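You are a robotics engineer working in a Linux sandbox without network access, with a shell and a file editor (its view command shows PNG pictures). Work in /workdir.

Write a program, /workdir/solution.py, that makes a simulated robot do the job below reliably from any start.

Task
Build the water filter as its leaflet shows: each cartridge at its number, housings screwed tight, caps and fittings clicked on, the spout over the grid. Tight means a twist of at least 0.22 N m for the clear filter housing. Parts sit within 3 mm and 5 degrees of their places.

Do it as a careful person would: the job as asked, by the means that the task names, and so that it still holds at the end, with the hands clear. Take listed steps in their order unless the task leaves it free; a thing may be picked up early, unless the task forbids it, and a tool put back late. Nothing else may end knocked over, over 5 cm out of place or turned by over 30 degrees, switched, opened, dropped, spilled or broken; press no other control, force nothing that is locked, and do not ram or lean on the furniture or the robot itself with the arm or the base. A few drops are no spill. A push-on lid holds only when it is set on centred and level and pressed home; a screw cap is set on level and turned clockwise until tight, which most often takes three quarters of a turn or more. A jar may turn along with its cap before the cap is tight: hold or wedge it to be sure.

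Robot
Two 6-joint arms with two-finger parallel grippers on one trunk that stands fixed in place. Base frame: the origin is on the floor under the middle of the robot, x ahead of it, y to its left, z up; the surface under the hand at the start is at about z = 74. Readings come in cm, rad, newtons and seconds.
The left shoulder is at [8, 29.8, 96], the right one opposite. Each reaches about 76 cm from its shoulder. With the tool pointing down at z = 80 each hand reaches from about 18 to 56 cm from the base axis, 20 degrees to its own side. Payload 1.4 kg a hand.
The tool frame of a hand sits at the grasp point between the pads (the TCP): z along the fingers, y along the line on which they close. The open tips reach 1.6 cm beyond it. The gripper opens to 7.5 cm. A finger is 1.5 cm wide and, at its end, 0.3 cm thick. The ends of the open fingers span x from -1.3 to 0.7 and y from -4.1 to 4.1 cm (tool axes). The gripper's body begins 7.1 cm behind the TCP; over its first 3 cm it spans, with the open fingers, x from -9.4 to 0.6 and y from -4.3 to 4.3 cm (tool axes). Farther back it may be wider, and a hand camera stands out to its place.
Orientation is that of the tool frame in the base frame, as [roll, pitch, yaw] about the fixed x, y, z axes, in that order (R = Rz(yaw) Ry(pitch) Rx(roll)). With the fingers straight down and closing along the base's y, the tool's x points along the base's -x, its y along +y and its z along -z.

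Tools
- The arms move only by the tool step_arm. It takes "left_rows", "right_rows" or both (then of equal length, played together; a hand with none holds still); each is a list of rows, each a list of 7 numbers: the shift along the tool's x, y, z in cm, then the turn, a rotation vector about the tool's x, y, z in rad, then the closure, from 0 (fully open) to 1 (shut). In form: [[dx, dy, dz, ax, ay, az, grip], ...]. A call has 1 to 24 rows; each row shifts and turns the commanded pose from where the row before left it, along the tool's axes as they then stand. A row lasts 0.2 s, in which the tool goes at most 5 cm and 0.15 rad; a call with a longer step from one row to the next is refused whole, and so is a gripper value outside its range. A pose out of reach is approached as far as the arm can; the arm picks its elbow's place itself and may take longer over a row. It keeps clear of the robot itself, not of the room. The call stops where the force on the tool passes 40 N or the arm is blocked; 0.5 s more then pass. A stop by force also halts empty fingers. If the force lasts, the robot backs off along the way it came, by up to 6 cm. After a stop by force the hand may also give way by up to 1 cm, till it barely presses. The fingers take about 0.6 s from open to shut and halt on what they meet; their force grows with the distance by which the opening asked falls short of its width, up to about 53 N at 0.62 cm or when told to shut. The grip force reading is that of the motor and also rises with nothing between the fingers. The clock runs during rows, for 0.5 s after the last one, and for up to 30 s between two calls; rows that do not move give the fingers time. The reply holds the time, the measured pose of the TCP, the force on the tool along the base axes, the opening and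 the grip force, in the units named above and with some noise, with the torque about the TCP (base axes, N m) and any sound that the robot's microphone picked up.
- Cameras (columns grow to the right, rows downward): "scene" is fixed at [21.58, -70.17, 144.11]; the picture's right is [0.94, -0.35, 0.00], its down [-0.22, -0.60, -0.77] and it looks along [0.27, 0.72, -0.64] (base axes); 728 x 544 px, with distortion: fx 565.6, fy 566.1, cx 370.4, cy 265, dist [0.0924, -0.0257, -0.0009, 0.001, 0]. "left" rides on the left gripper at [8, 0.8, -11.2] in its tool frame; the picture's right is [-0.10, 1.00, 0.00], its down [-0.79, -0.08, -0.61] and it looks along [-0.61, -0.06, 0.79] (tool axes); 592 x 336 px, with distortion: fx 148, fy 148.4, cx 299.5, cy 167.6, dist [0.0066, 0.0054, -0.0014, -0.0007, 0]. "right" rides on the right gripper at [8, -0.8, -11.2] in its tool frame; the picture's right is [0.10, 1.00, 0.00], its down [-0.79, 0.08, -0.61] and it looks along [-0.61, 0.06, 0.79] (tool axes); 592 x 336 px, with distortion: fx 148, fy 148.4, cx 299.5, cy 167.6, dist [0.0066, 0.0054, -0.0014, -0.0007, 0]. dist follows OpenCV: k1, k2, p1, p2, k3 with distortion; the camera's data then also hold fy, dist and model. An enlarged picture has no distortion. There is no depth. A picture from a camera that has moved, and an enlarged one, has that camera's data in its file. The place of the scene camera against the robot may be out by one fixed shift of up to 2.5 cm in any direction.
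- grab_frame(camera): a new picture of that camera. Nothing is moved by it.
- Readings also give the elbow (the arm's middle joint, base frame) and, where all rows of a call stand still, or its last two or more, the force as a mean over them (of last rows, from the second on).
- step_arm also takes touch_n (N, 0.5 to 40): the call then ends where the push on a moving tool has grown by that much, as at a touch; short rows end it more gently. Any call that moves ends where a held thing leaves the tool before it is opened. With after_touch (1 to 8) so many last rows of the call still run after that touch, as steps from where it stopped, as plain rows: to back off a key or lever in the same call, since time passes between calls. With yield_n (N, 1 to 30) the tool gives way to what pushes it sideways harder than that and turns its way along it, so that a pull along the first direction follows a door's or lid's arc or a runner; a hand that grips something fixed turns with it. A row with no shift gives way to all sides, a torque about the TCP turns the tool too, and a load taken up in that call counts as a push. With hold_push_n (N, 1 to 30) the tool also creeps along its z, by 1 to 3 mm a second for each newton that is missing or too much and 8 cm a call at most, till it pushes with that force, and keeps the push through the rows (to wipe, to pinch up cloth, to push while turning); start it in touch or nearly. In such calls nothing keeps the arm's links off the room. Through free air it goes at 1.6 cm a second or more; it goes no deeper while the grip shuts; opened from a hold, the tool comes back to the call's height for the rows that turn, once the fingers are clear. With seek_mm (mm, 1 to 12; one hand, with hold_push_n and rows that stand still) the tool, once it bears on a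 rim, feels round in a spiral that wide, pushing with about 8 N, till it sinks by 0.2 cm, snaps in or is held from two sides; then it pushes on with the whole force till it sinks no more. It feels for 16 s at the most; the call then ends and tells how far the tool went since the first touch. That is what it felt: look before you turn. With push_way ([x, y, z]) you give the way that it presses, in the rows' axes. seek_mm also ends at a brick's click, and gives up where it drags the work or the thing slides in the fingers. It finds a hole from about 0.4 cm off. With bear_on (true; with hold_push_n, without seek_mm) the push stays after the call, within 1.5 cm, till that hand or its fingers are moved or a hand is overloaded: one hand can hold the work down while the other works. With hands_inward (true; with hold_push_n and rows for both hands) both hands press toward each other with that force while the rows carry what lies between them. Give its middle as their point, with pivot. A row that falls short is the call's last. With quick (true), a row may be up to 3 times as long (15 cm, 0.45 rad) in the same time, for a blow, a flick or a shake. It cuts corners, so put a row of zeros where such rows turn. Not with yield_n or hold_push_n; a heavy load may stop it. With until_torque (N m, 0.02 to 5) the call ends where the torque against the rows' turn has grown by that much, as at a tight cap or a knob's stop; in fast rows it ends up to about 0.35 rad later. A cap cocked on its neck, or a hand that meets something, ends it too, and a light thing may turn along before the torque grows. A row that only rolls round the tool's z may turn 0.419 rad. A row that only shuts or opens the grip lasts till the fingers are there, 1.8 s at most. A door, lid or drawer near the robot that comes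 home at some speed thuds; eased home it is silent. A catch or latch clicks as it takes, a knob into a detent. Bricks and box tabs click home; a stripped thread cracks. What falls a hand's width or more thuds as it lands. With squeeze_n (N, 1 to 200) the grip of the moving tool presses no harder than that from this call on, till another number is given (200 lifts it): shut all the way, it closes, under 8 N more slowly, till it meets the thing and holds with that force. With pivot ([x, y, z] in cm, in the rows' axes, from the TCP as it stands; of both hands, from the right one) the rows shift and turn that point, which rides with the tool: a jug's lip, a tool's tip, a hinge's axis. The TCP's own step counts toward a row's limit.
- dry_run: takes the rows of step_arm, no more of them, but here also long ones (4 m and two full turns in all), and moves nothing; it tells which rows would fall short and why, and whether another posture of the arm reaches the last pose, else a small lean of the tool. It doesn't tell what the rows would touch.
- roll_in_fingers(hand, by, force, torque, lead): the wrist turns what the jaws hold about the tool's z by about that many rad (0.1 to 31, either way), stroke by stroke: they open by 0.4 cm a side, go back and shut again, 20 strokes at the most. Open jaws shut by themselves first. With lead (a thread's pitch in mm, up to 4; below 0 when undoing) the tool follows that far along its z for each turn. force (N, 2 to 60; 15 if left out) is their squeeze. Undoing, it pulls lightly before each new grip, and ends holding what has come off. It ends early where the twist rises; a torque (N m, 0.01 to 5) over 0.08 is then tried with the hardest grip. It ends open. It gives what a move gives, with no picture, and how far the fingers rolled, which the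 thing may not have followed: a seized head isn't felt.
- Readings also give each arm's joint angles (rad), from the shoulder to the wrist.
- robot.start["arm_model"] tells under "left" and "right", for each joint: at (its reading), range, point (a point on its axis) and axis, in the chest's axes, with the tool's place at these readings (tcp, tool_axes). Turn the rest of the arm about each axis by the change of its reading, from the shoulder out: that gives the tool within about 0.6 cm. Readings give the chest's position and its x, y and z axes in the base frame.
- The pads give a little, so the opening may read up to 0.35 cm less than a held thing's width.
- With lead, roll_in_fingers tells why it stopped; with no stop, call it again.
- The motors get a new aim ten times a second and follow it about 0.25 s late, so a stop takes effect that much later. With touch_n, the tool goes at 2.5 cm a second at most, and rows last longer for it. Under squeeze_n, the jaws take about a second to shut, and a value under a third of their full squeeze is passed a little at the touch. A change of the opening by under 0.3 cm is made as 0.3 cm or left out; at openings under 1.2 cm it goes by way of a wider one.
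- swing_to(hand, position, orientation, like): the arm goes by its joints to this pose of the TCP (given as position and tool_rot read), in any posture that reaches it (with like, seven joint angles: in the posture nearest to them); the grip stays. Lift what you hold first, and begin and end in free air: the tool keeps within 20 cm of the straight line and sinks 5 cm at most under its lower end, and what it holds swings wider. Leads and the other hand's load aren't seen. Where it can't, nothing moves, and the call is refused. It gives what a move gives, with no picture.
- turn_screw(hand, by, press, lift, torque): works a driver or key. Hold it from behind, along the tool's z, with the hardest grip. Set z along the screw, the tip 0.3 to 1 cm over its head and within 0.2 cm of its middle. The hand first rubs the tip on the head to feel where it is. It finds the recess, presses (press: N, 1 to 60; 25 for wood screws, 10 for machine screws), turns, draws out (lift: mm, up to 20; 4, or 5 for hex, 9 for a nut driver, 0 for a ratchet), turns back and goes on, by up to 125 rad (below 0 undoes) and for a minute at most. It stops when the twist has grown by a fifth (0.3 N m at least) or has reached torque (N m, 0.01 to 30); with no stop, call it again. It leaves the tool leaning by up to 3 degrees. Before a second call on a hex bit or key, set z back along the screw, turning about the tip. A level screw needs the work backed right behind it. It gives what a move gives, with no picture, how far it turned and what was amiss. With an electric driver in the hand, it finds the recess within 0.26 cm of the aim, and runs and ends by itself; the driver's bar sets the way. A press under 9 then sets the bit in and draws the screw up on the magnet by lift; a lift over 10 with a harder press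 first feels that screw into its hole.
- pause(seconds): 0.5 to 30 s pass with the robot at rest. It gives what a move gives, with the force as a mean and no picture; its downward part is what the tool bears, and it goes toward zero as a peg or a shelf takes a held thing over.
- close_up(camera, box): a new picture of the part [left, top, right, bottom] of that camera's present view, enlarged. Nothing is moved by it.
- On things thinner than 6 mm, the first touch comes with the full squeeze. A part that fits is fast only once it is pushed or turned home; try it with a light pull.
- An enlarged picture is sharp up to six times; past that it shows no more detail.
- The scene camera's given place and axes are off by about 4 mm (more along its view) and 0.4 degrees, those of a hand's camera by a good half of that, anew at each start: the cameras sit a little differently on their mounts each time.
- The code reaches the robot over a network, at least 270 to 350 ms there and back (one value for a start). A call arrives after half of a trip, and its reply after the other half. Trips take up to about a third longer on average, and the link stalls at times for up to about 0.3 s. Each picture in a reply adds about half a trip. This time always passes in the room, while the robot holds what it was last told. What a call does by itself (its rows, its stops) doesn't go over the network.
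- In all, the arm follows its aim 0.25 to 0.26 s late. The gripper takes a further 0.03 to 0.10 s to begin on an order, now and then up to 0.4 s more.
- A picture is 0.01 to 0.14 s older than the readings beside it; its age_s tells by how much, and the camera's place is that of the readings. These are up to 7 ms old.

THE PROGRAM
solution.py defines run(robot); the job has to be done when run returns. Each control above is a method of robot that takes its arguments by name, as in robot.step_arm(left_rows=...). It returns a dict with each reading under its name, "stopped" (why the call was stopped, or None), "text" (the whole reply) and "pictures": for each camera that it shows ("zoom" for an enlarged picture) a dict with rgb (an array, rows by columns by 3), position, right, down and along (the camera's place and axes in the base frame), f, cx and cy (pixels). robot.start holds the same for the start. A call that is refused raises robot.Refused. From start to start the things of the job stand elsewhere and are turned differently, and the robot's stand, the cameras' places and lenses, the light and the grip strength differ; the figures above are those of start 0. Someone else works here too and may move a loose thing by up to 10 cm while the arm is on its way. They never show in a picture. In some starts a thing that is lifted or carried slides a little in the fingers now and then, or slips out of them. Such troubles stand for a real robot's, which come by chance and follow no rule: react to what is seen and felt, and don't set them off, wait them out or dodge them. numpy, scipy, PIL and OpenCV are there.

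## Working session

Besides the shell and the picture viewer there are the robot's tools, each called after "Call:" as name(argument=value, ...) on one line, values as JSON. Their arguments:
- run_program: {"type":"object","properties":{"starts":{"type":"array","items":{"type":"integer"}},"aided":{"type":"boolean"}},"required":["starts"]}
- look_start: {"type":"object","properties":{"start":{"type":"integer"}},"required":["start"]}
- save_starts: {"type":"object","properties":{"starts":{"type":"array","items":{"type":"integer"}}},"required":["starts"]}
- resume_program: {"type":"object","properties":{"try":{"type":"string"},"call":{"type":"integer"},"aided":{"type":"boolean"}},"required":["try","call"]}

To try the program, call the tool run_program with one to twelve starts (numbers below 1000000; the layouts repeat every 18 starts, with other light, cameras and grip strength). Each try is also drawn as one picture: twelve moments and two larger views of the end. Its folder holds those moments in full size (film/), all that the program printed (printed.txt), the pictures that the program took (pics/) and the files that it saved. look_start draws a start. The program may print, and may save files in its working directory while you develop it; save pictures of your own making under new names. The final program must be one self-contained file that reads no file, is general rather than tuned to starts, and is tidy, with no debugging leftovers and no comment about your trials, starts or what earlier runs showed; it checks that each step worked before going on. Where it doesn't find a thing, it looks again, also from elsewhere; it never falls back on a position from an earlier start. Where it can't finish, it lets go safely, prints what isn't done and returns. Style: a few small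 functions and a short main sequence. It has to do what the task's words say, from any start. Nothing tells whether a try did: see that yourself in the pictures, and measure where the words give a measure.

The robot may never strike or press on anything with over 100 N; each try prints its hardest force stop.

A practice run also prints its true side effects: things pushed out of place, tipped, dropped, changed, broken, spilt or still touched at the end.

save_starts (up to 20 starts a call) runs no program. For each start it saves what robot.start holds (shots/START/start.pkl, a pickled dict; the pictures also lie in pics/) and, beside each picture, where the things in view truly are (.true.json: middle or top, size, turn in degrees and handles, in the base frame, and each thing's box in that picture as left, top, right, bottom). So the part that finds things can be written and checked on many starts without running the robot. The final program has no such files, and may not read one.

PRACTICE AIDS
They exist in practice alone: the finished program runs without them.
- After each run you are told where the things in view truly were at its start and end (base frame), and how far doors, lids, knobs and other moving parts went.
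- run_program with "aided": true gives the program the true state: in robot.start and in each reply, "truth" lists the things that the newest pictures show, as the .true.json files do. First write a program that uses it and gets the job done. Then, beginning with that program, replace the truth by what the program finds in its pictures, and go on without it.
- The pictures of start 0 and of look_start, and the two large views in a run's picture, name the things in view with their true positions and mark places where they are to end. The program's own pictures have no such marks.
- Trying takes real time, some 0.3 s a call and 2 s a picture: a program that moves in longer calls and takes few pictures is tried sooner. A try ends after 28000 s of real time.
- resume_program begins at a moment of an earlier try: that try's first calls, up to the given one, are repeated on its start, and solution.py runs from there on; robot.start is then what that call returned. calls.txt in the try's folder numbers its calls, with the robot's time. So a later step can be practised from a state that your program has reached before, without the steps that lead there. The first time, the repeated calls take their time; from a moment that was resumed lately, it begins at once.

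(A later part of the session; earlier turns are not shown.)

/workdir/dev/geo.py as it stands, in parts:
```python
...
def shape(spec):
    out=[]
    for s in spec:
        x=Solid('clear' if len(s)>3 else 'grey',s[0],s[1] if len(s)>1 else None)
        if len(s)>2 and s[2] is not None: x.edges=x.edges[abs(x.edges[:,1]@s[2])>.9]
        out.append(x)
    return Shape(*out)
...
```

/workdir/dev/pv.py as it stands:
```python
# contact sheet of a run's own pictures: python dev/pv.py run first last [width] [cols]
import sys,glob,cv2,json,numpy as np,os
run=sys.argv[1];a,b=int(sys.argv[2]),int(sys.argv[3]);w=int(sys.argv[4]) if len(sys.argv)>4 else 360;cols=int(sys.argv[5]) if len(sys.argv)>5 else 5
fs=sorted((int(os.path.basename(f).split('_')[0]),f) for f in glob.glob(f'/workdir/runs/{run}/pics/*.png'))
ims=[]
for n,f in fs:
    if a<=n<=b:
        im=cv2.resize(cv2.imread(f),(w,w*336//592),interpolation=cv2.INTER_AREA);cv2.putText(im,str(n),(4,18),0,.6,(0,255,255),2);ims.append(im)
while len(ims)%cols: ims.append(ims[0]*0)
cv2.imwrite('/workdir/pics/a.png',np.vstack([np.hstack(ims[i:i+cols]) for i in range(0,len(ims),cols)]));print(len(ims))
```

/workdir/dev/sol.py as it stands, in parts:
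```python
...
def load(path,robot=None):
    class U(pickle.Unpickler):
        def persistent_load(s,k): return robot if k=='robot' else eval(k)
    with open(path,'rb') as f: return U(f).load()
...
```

Call:
run_program(starts=[126,127,128,129,130,131])

```text
start 126: the program ran to its end; ended at 2370 s after 1155 calls; force stops 0; side effects: none; picture: runs/047_start126/film.png
truly, at the start (base frame, cm): red seal ring middle [57.2, -20.2, 76.0], turned -87.0 degrees; white filter cartridge middle [43.6, 26.3, 79.1], turned 63.0 degrees; red seal ring middle [57.5, -28.6, 76.0], turned -87.0 degrees; black filter cartridge middle [47.0, 35.1, 79.1], turned 24.0 degrees; red seal ring middle [57.9, -37.0, 76.0], turned -87.0 degrees; orange filter cartridge middle [36.3, 21.2, 79.1], turned -160.0 degrees; grey drip dish middle [32.1, 7.4, 74.8], turned -131.0 degrees; steel drip grid middle [32.3, -30.7, 75.1], turned -113.0 degrees; blue end cap middle [32.1, 27.7, 74.7], turned -169.0 degrees; clear filter housing middle [55.0, 21.2, 76.9], turned 89.0 degrees; blue end cap middle [27.1, 19.1, 74.7], turned 35.0 degrees; clear filter housing middle [56.0, 30.4, 79.8], turned -76.0 degrees; blue end cap middle [40.2, 37.8, 74.7], turned -174.0 degrees; clear filter housing middle [56.5, 38.3, 79.8], turned -90.0 degrees; curved spout middle [49.6, -23.6, 76.1], turned -57.0 degrees; black flow knob middle [35.2, -1.8, 75.2], turned -105.0 degrees
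truly, at the end (base frame, cm): red seal ring middle [52.5, 10.4, 77.6], turned -100.0 degrees; white filter cartridge middle [52.5, 10.4, 82.5], turned 49.0 degrees; red seal ring middle [52.5, 1.6, 77.6], turned -6.0 degrees; black filter cartridge middle [52.5, 1.6, 82.5], turned -16.0 degrees; red seal ring middle [52.5, -7.2, 77.6], turned 9.0 degrees; orange filter cartridge middle [52.5, -7.1, 82.5], turned 174.0 degrees; grey drip dish middle [43.9, 4.7, 78.2], turned -90.0 degrees; steel drip grid middle [43.8, 4.7, 78.9], turned -90.0 degrees; blue end cap middle [52.5, 10.4, 87.6], turned 134.0 degrees; clear filter housing middle [52.5, 10.4, 83.7], turned -30.0 degrees; blue end cap middle [52.5, 1.6, 87.6], turned 75.0 degrees; clear filter housing middle [52.5, 1.6, 83.7], turned 25.0 degrees; blue end cap middle [52.5, -7.1, 87.6], turned 136.0 degrees; clear filter housing middle [52.5, -7.2, 83.7], turned 28.0 degrees; curved spout middle [43.9, 8.9, 84.0], turned -89.0 degrees; black flow knob middle [43.9, -3.6, 78.6], turned -44.0 degrees
The water filter is built.

start 127: the program ran to its end; ended at 2405 s after 1177 calls; force stops 0; side effects: none; picture: runs/047_start127/film.png
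truly, at the start (base frame, cm): red seal ring middle [52.1, -27.9, 76.0], turned -90.0 degrees; white filter cartridge middle [39.2, 25.2, 79.1], turned -78.0 degrees; red seal ring middle [52.0, -36.3, 76.0], turned -90.0 degrees; black filter cartridge middle [31.2, 18.8, 79.1], turned 24.0 degrees; red seal ring middle [52.0, -44.7, 76.0], turned -90.0 degrees; orange filter cartridge middle [37.4, 9.3, 79.1], turned -101.0 degrees; grey drip dish middle [27.1, -6.5, 74.8], turned 23.0 degrees; steel drip grid middle [26.8, -35.0, 75.1], turned 144.0 degrees; blue end cap middle [26.8, 9.5, 74.7], turned -100.0 degrees; clear filter housing middle [50.4, 10.3, 76.9], turned 43.0 degrees; blue end cap middle [24.8, 16.0, 74.7], turned 165.0 degrees; clear filter housing middle [52.4, 20.6, 79.8], turned -81.0 degrees; blue end cap middle [26.7, 25.4, 74.7], turned 53.0 degrees; clear filter housing middle [51.5, 28.3, 79.8], turned -90.0 degrees; curved spout middle [40.4, -26.6, 75.2], turned -133.0 degrees; black flow knob middle [26.6, -27.0, 75.2], turned 45.0 degrees
truly, at the end (base frame, cm): red seal ring middle [47.7, 0.5, 77.6], turned -93.0 degrees; white filter cartridge middle [47.7, 0.5, 82.5], turned -99.0 degrees; red seal ring middle [47.5, -8.3, 77.6], turned -2.0 degrees; black filter cartridge middle [47.5, -8.4, 82.5], turned 29.0 degrees; red seal ring middle [47.3, -17.1, 77.6], turned -28.0 degrees; orange filter cartridge middle [47.4, -17.1, 82.5], turned -135.0 degrees; grey drip dish middle [38.9, -5.2, 78.2], turned -91.0 degrees; steel drip grid middle [38.9, -5.3, 78.9], turned -91.0 degrees; blue end cap middle [47.7, 0.5, 87.6], turned -78.0 degrees; clear filter housing middle [47.7, 0.5, 83.7], turned -25.0 degrees; blue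 end cap middle [47.5, -8.4, 87.6], turned 130.0 degrees; clear filter housing middle [47.5, -8.3, 83.7], turned 43.0 degrees; blue end cap middle [47.4, -17.1, 87.6], turned -15.0 degrees; clear filter housing middle [47.3, -17.1, 83.7], turned 29.0 degrees; curved spout middle [39.1, -0.8, 84.0], turned -89.0 degrees; black flow knob middle [38.8, -13.3, 78.6], turned 122.0 degrees
The water filter is built.

start 128: the program ran to its end; ended at 2558 s after 1253 calls; force stops 0; side effects: none; picture: runs/047_start128/film.png
truly, at the start (base frame, cm): red seal ring middle [60.8, -13.8, 76.0], turned -89.0 degrees; white filter cartridge middle [49.6, 33.5, 79.1], turned -84.0 degrees; red seal ring middle [60.9, -22.2, 76.0], turned -89.0 degrees; black filter cartridge middle [46.6, 42.2, 79.1], turned -19.0 degrees; red seal ring middle [61.1, -30.6, 76.0], turned -89.0 degrees; orange filter cartridge middle [43.1, 24.4, 79.1], turned -99.0 degrees; grey drip dish middle [35.9, -1.0, 74.8], turned -91.0 degrees; steel drip grid middle [40.8, -29.3, 75.1], turned -83.0 degrees; blue end cap middle [35.4, 22.0, 74.7], turned 84.0 degrees; clear filter housing middle [61.5, 25.7, 79.8], turned -90.0 degrees; blue end cap middle [36.9, 35.2, 74.7], turned 114.0 degrees; clear filter housing middle [60.9, 33.5, 76.9], turned 100.0 degrees; blue end cap middle [36.6, 41.3, 74.7], turned 31.0 degrees; clear filter housing middle [64.5, 43.5, 76.9], turned -177.0 degrees; curved spout middle [47.1, -11.3, 75.9], turned -110.0 degrees; black flow knob middle [50.4, -26.9, 75.2], turned 79.0 degrees
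truly, at the end (base frame, cm): red seal ring middle [57.0, -2.2, 77.6], turned -71.0 degrees; white filter cartridge middle [57.7, 15.3, 82.5], turned -105.0 degrees; red seal ring middle [57.7, 15.3, 77.6], turned -114.0 degrees; black filter cartridge middle [57.3, 6.6, 82.5], turned -60.0 degrees; red seal ring middle [57.3, 6.5, 77.6], turned -27.0 degrees; orange filter cartridge middle [57.0, -2.2, 82.5], turned -122.0 degrees; grey drip dish middle [48.9, 10.0, 78.2], turned -92.0 degrees; steel drip grid middle [48.8, 9.9, 78.9], turned 88.0 degrees; blue end cap middle [57.7, 15.3, 87.6], turned 82.0 degrees; clear filter housing middle [57.7, 15.4, 83.7], turned 73.0 degrees; blue end cap middle [57.3, 6.6, 87.6], turned 71.0 degrees; clear filter housing middle [57.4, 6.6, 83.7], turned -35.0 degrees; blue end cap middle [57.0, -2.2, 87.6], turned -64.0 degrees; clear filter housing middle [57.1, -2.2, 83.7], turned -11.0 degrees; curved spout middle [49.0, 14.2, 84.0], turned -93.0 degrees; black flow knob middle [48.6, 1.7, 78.6], turned 113.0 degrees
ring: the fingers did not get round it
ring: the fingers did not get round it
The water filter is built.

start 129: the program ran to its end; ended at 2332 s after 1149 calls; force stops 0; side effects: none; picture: runs/047_start129/film.png
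truly, at the start (base frame, cm): red seal ring middle [47.0, -7.9, 76.0], turned -90.0 degrees; white filter cartridge middle [33.4, 41.5, 79.1], turned 36.0 degrees; red seal ring middle [47.0, -16.3, 76.0], turned -90.0 degrees; black filter cartridge middle [32.2, 48.4, 79.1], turned 141.0 degrees; red seal ring middle [47.0, -24.7, 76.0], turned -90.0 degrees; orange filter cartridge middle [33.9, 30.2, 79.1], turned 49.0 degrees; grey drip dish middle [21.3, -13.7, 74.8], turned -64.0 degrees; steel drip grid middle [28.8, -27.0, 75.1], turned -17.0 degrees; blue end cap middle [24.1, 31.0, 74.7], turned 81.0 degrees; clear filter housing middle [48.6, 31.3, 76.9], turned 47.0 degrees; blue end cap middle [22.1, 37.5, 74.7], turned 76.0 degrees; clear filter housing middle [51.1, 39.7, 79.8], turned -103.0 degrees; blue end cap middle [18.0, 44.3, 74.7], turned -35.0 degrees; clear filter housing middle [48.5, 50.2, 76.9], turned -27.0 degrees; curved spout middle [36.8, -4.8, 75.4], turned 69.0 degrees; black flow knob middle [51.5, 1.2, 75.2], turned 87.0 degrees
truly, at the end (base frame, cm): red seal ring middle [42.5, 20.5, 77.6], turned -40.0 degrees; white filter cartridge middle [42.5, 20.6, 82.5], turned -1.0 degrees; red seal ring middle [42.5, 11.8, 77.6], turned -89.0 degrees; black filter cartridge middle [42.5, 11.8, 82.5], turned 81.0 degrees; red seal ring middle [42.5, 3.0, 77.6], turned -75.0 degrees; orange filter cartridge middle [42.5, 3.0, 82.5], turned 13.0 degrees; grey drip dish middle [33.9, 14.8, 78.2], turned 90.0 degrees; steel drip grid middle [33.9, 14.7, 78.9], turned -90.0 degrees; blue end cap middle [42.5, 20.6, 87.6], turned 132.0 degrees; clear filter housing middle [42.5, 20.6, 83.7], turned -78.0 degrees; blue end cap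 middle [42.5, 11.8, 87.6], turned -36.0 degrees; clear filter housing middle [42.5, 11.8, 83.7], turned 14.0 degrees; blue end cap middle [42.5, 3.0, 87.6], turned 154.0 degrees; clear filter housing middle [42.5, 3.0, 83.7], turned 38.0 degrees; curved spout middle [33.9, 19.1, 84.0], turned -89.0 degrees; black flow knob middle [33.9, 6.6, 78.6], turned 76.0 degrees
The water filter is built.

start 130: the program ran to its end; ended at 2517 s after 1185 calls; force stops 0; side effects: none; picture: runs/047_start130/film.png
truly, at the start (base frame, cm): red seal ring middle [52.0, -7.9, 76.0], turned -90.0 degrees; white filter cartridge middle [37.3, 31.0, 79.1], turned 129.0 degrees; red seal ring middle [52.0, -16.3, 76.0], turned -90.0 degrees; black filter cartridge middle [31.2, 45.1, 79.1], turned 121.0 degrees; red seal ring middle [52.0, -24.7, 76.0], turned -90.0 degrees; orange filter cartridge middle [25.8, 21.0, 79.1], turned -179.0 degrees; grey drip dish middle [27.6, 6.8, 74.8], turned -156.0 degrees; steel drip grid middle [26.0, -20.0, 75.1], turned -157.0 degrees; blue end cap middle [24.1, 30.1, 74.7], turned -41.0 degrees; clear filter housing middle [55.0, 30.1, 79.8], turned -76.0 degrees; blue end cap middle [25.3, 37.3, 74.7], turned -91.0 degrees; clear filter housing middle [50.4, 40.1, 76.9], turned 22.0 degrees; blue end cap middle [23.8, 45.5, 74.7], turned 50.0 degrees; clear filter housing middle [60.5, 46.1, 79.8], turned -75.0 degrees; curved spout middle [40.6, -15.5, 75.2], turned 22.0 degrees; black flow knob middle [27.1, -2.6, 75.2], turned -149.0 degrees
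truly, at the end (base frame, cm): red seal ring middle [47.7, 20.5, 77.6], turned -20.0 degrees; white filter cartridge middle [47.7, 20.6, 82.5], turned 113.0 degrees; red seal ring middle [47.6, 11.8, 77.6], turned -90.0 degrees; black filter cartridge middle [47.6, 11.7, 82.5], turned 55.0 degrees; red seal ring middle [47.5, 3.0, 77.6], turned -124.0 degrees; orange filter cartridge middle [47.6, 2.9, 82.5], turned -164.0 degrees; grey drip dish middle [39.1, 14.8, 78.2], turned -90.0 degrees; steel drip grid middle [39.1, 14.8, 78.9], turned -90.0 degrees; blue end cap middle [47.7, 20.6, 87.6], turned -152.0 degrees; clear filter housing middle [47.6, 20.5, 83.7], turned 81.0 degrees; blue end cap middle [47.6, 11.7, 87.6], turned -31.0 degrees; clear filter housing middle [47.6, 11.7, 83.7], turned -23.0 degrees; blue end cap middle [47.6, 2.9, 87.6], turned -71.0 degrees; clear filter housing middle [47.5, 2.9, 83.7], turned 55.0 degrees; curved spout middle [39.0, 19.1, 84.0], turned -90.0 degrees; black flow knob middle [39.0, 6.6, 78.6], turned -178.0 degrees
ring: it does not sit right
The water filter is built.

start 131: the program ran to its end; ended at 2441 s after 1180 calls; force stops 0; side effects: none; picture: runs/047_start131/film.png
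truly, at the start (base frame, cm): red seal ring middle [53.3, -19.6, 76.0], turned -91.0 degrees; white filter cartridge middle [25.5, 19.9, 79.1], turned -69.0 degrees; red seal ring middle [53.2, -28.0, 76.0], turned -91.0 degrees; black filter cartridge middle [45.2, 36.4, 79.1], turned 138.0 degrees; red seal ring middle [53.1, -36.4, 76.0], turned -91.0 degrees; orange filter cartridge middle [35.9, 20.3, 79.1], turned 119.0 degrees; grey drip dish middle [26.3, -24.5, 74.8], turned 102.0 degrees; steel drip grid middle [26.6, -36.5, 75.1], turned -156.0 degrees; blue end cap middle [24.5, 26.1, 74.7], turned -79.0 degrees; clear filter housing middle [45.6, 26.0, 79.8], turned -104.0 degrees; blue end cap middle [32.3, 26.5, 74.7], turned -61.0 degrees; clear filter housing middle [56.5, 26.1, 76.9], turned -133.0 degrees; blue end cap middle [28.2, 36.2, 74.7], turned 28.0 degrees; clear filter housing middle [56.9, 38.6, 76.9], turned -168.0 degrees; curved spout middle [37.7, -21.0, 75.7], turned -17.0 degrees; black flow knob middle [45.5, -32.8, 75.2], turned 124.0 degrees
truly, at the end (base frame, cm): red seal ring middle [47.5, 10.5, 77.6], turned -91.0 degrees; white filter cartridge middle [47.7, 10.5, 82.5], turned -82.0 degrees; red seal ring middle [47.6, 1.6, 77.6], turned -20.0 degrees; black filter cartridge middle [47.6, 1.7, 82.5], turned 104.0 degrees; red seal ring middle [47.6, -7.1, 77.6], turned -76.0 degrees; orange filter cartridge middle [47.6, -7.1, 82.5], turned 95.0 degrees; grey drip dish middle [39.1, 4.7, 78.2], turned -90.0 degrees; steel drip grid middle [39.1, 4.7, 78.9], turned -90.0 degrees; blue end cap middle [47.6, 1.7, 87.6], turned -31.0 degrees; clear filter housing middle [47.6, 1.7, 83.7], turned 49.0 degrees; blue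 end cap middle [47.7, 10.5, 87.6], turned -119.0 degrees; clear filter housing middle [47.6, 10.5, 83.7], turned -41.0 degrees; blue end cap middle [47.6, -7.1, 87.6], turned -90.0 degrees; clear filter housing middle [47.6, -7.1, 83.7], turned -9.0 degrees; curved spout middle [39.0, 9.0, 84.0], turned -91.0 degrees; black flow knob middle [39.0, -3.5, 78.6], turned -149.0 degrees
The water filter is built.
```

```bash
cd /workdir; cmp solution.py /tmp/final_v2.py && echo same; cmp solution.py runs/047_start126/solution.py && echo same-as-run
python dev/elbows.py 047_start1{26,27,28,29,30,31}; cp pics/a.png pics/b.png; python - <<'EOF'
import cv2,glob,numpy as np
ims=[]
for s in range(126,132):
    im=cv2.imread(sorted(glob.glob(f'/workdir/runs/047_start{s}/film/*.png'))[-1]);cv2.putText(im,str(s),(4,18),0,.6,(0,255,255),2);ims.append(im)
cv2.imwrite('/workdir/pics/a.png',np.vstack([np.hstack(ims[:3]),np.hstack(ims[3:])]))
EOF
```

```text
same
same-as-run
```

View /workdir/pics/b.png

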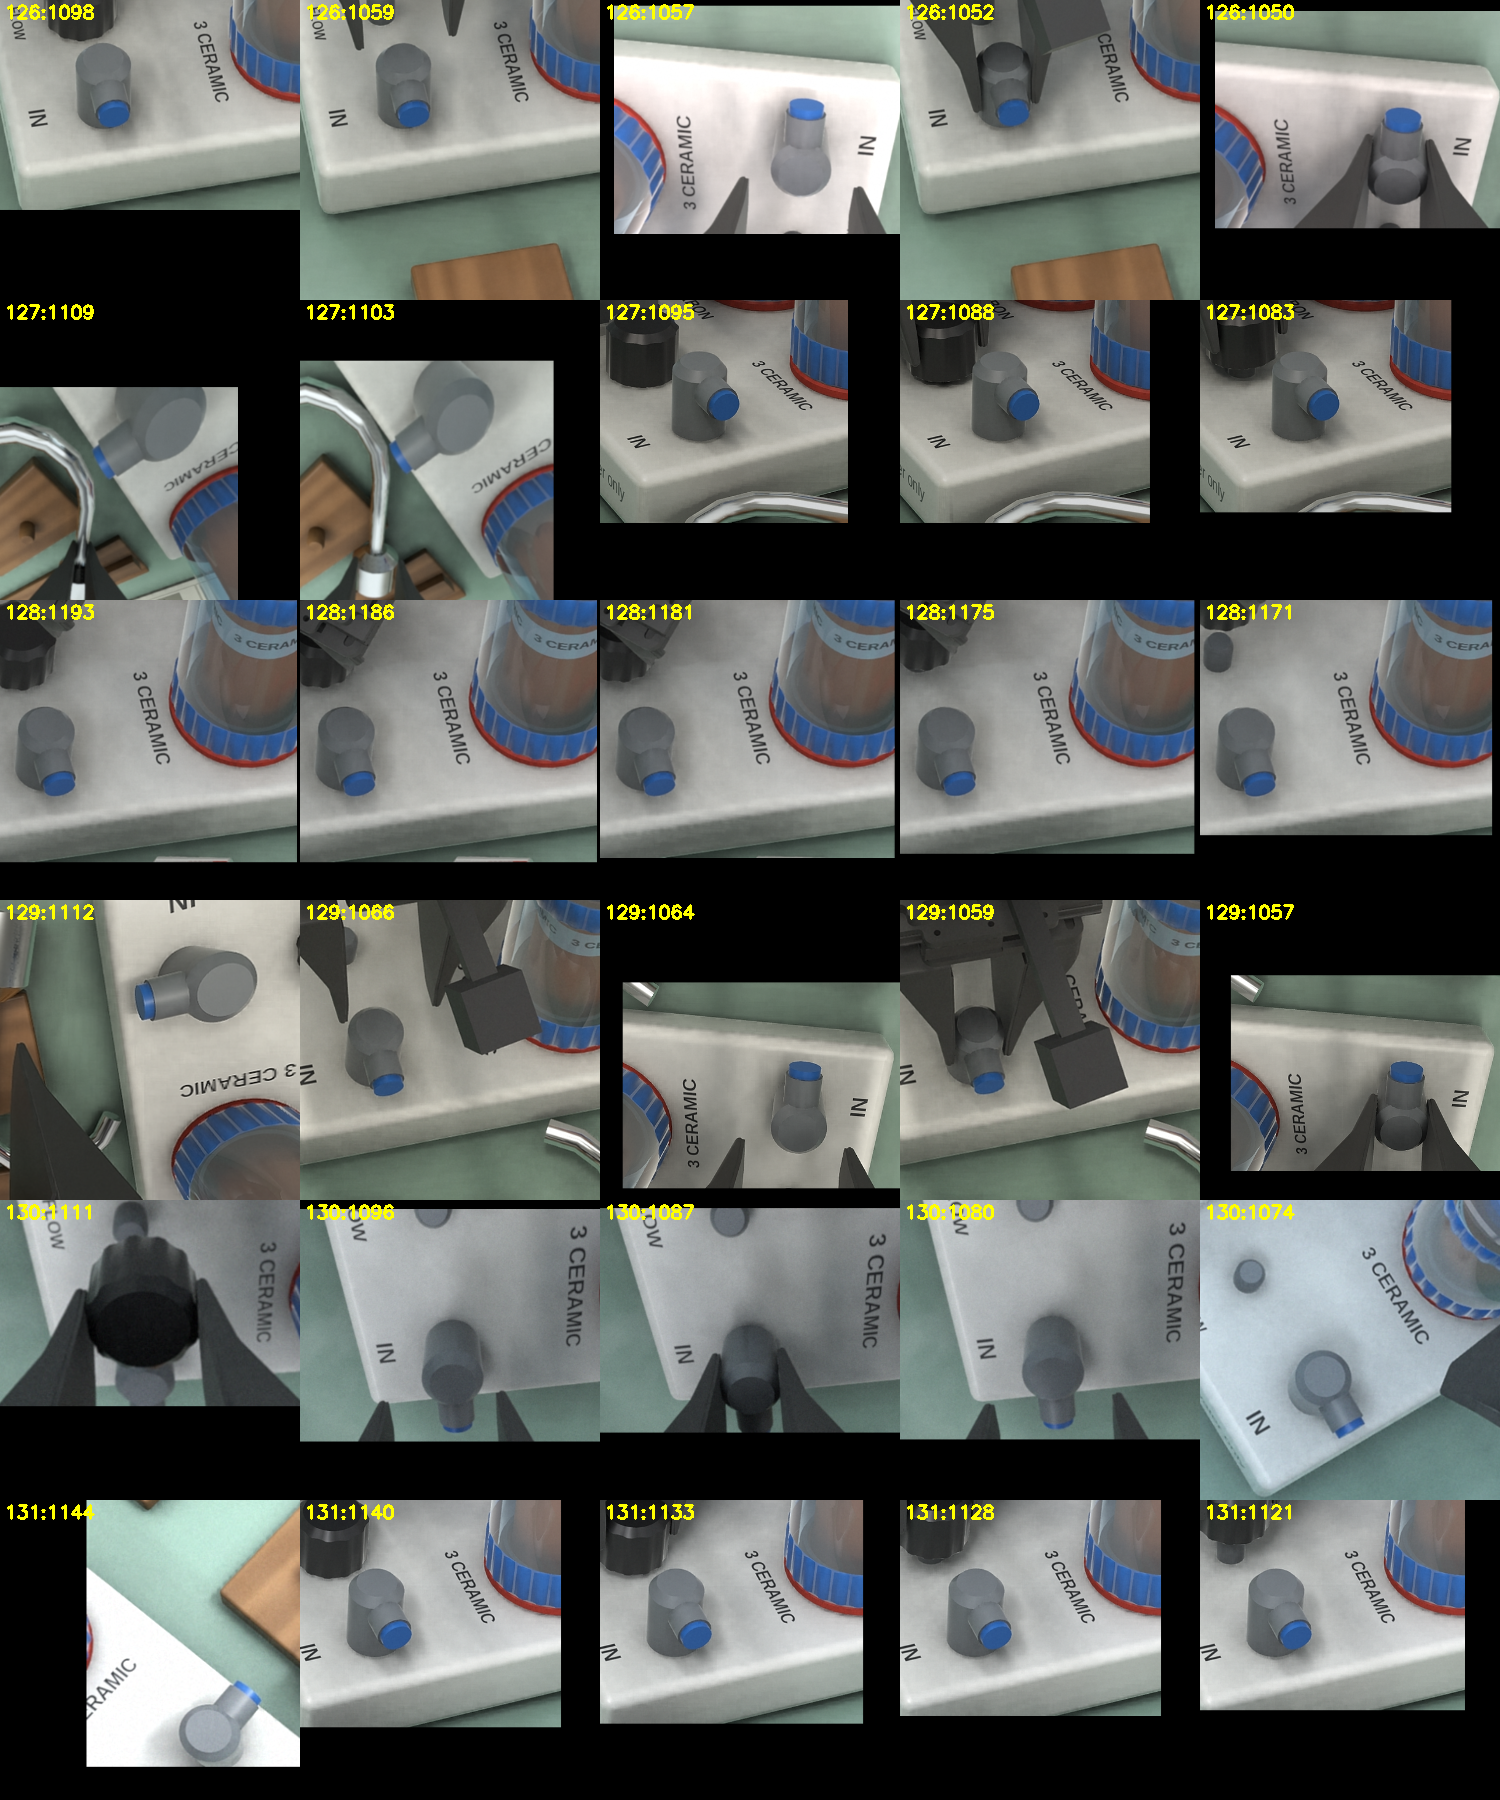

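View /workdir/pics/a.png

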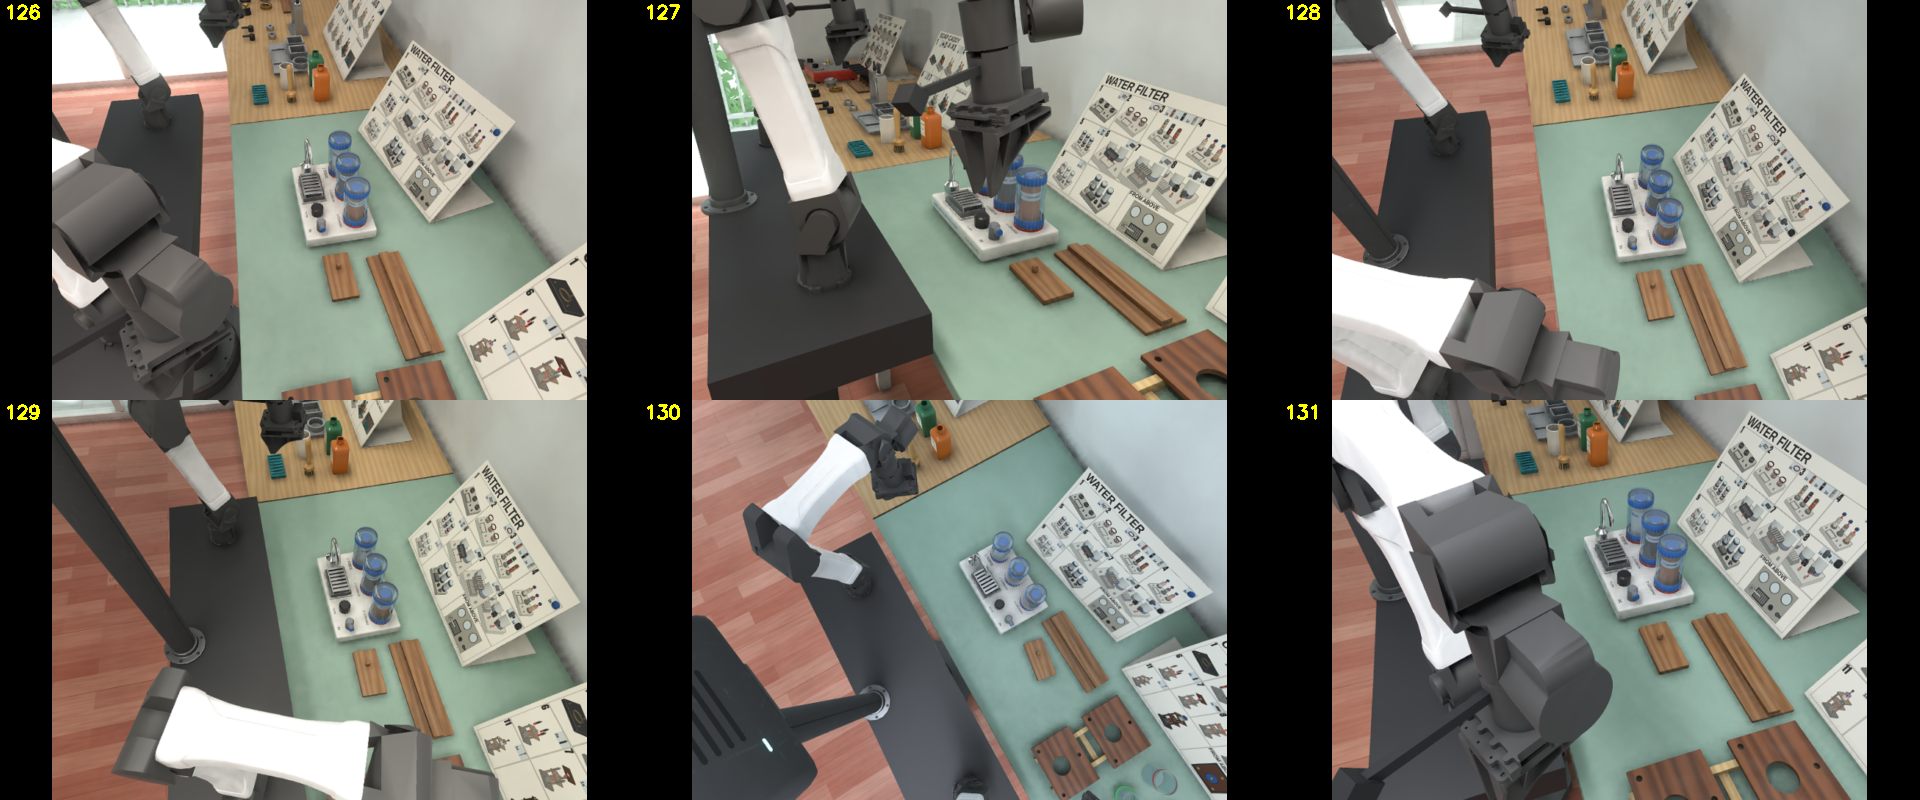

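```bash
cd /workdir; for r in 046_start120 047_start126 047_start131; do ls -l --time-style=full-iso runs/$r/solution.py runs/$r/printed.txt runs/$r/film.png | awk '{print $6,$7,$9}'; ls -l --time-style=full-iso -tr runs/$r/pics | awk 'NR==2{print "first pic",$7} END{print "last pic",$7}'; done; df -h /workdir | tail -1
# moments of recovery: a whole-scene look followed by a scene zoom
python - <<'EOF'
import glob,json,os
for run in ['046_start120','046_start121','046_start124','046_start125','047_start128','047_start130']:
    fs=sorted((int(os.path.basename(f).split('_')[0]),f) for f in glob.glob(f'/workdir/runs/{run}/pics/*_zoom.json'))
    out=[]
    for n,f in fs:
        c=json.load(open(f))
        if c['position'][2]>125 and c['f']<1000: out.append(n)
    print(run,out)
EOF
```

```text
1970-01-01 00:00:00.000000000 runs/046_start120/film.png
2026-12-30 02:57:48.526051949 runs/046_start120/printed.txt
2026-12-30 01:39:30.129887851 runs/046_start120/solution.py
first pic 00:00:00.000000000
last pic 00:00:00.000000000
1970-01-01 00:00:00.000000000 runs/047_start126/film.png
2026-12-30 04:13:59.458244744 runs/047_start126/printed.txt
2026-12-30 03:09:07.812110816 runs/047_start126/solution.py
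first pic 00:00:00.000000000
last pic 00:00:00.000000000
1970-01-01 00:00:00.000000000 runs/047_start131/film.png
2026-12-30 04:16:03.594249979 runs/047_start131/printed.txt
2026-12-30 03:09:07.960830933 runs/047_start131/solution.py
first pic 00:00:00.000000000
last pic 00:00:00.000000000
/dev/vda        252G   48G   35G  59% /
046_start120 [55, 103, 114, 1190]
046_start121 [54, 1253]
046_start124 [55, 522, 542]
046_start125 [56, 217, 518, 1127, 1302]
047_start128 [55, 120, 175]
047_start130 [54, 251]
```

```bash
cd /workdir; python dev/pv.py 046_start124 500 575 240 8; cp pics/a.png /tmp/p1.png; python dev/pv.py 046_start125 175 240 240 8; cp pics/a.png /tmp/p2.png; python dev/pv.py 046_start125 495 545 240 8; cp pics/a.png /tmp/p3.png; python dev/pv.py 047_start130 205 275 240 8; cp pics/a.png /tmp/p4.png; python - <<'EOF'
import cv2,numpy as np
p=[cv2.imread(f'/tmp/p{i}.png') for i in (1,2,3,4)]
bar=np.full((10,p[0].shape[1],3),255,np.uint8)
cv2.imwrite('/workdir/pics/a.png',np.vstack([p[0],bar,p[2]]))
cv2.imwrite('/workdir/pics/b.png',np.vstack([p[1],bar,p[3]]))
EOF
```

```text
40
24
24
24
```

View /workdir/pics/a.png

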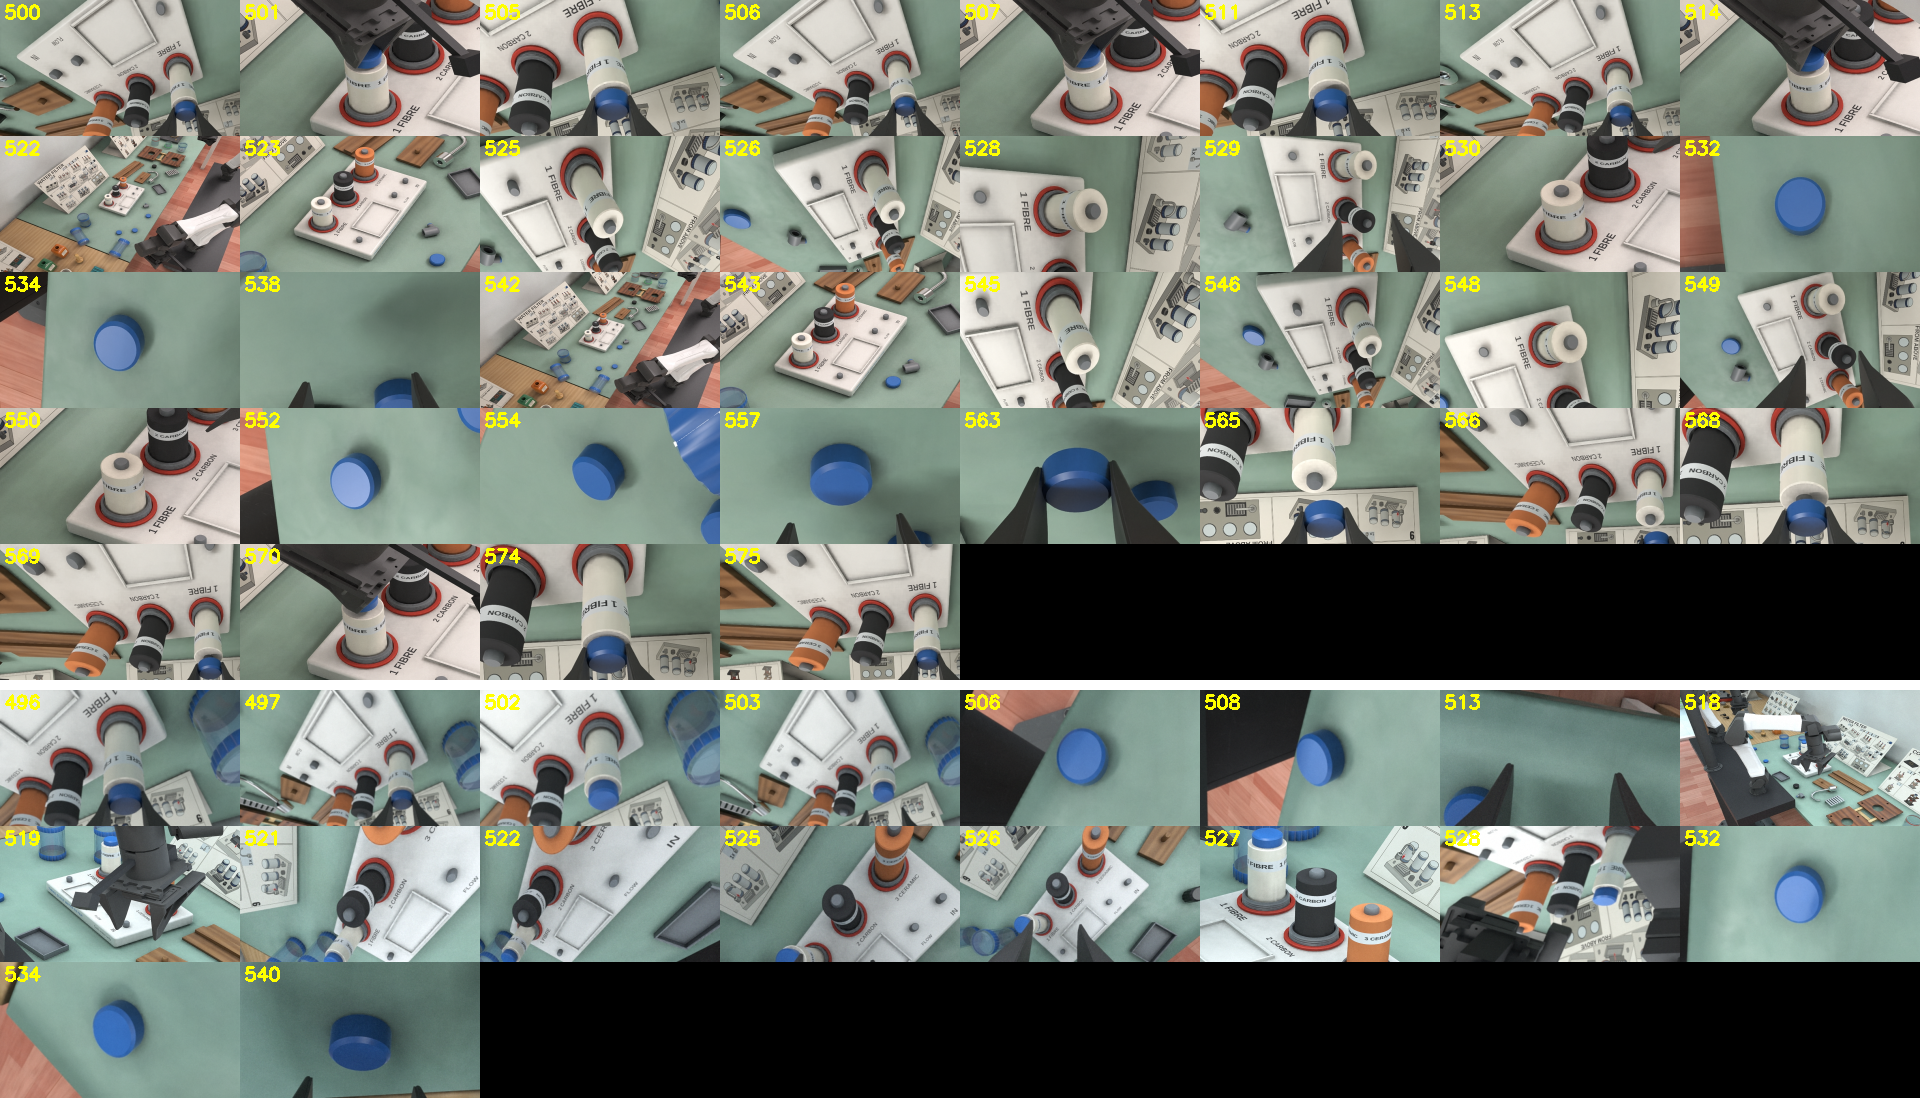

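View /workdir/pics/b.png

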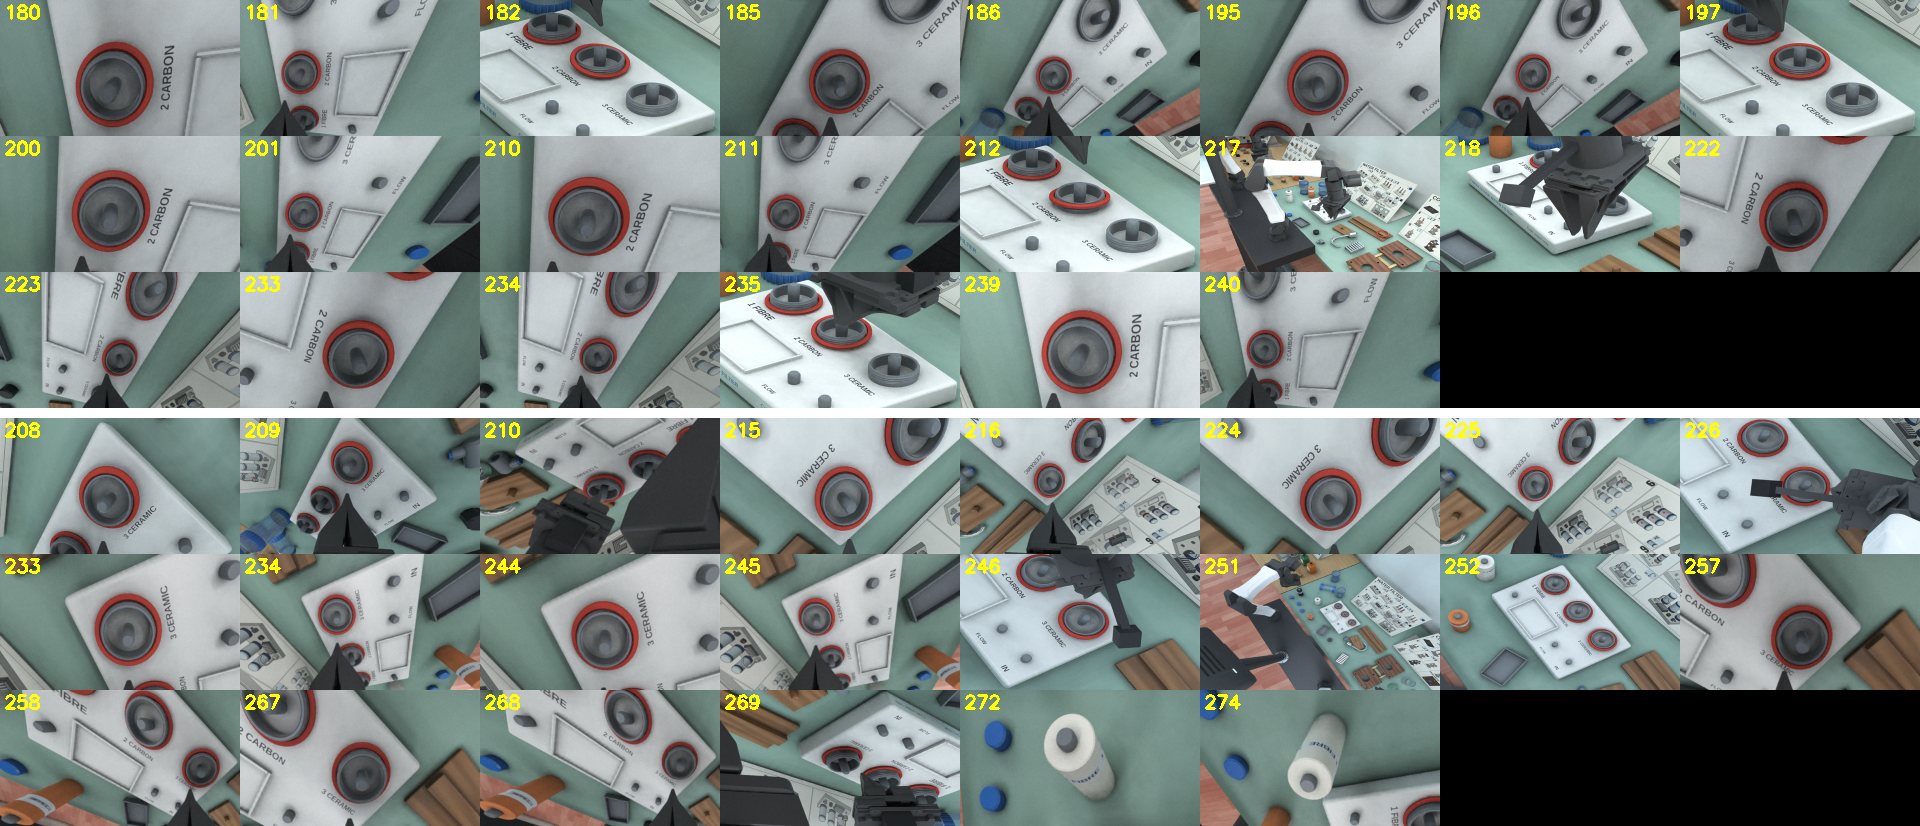

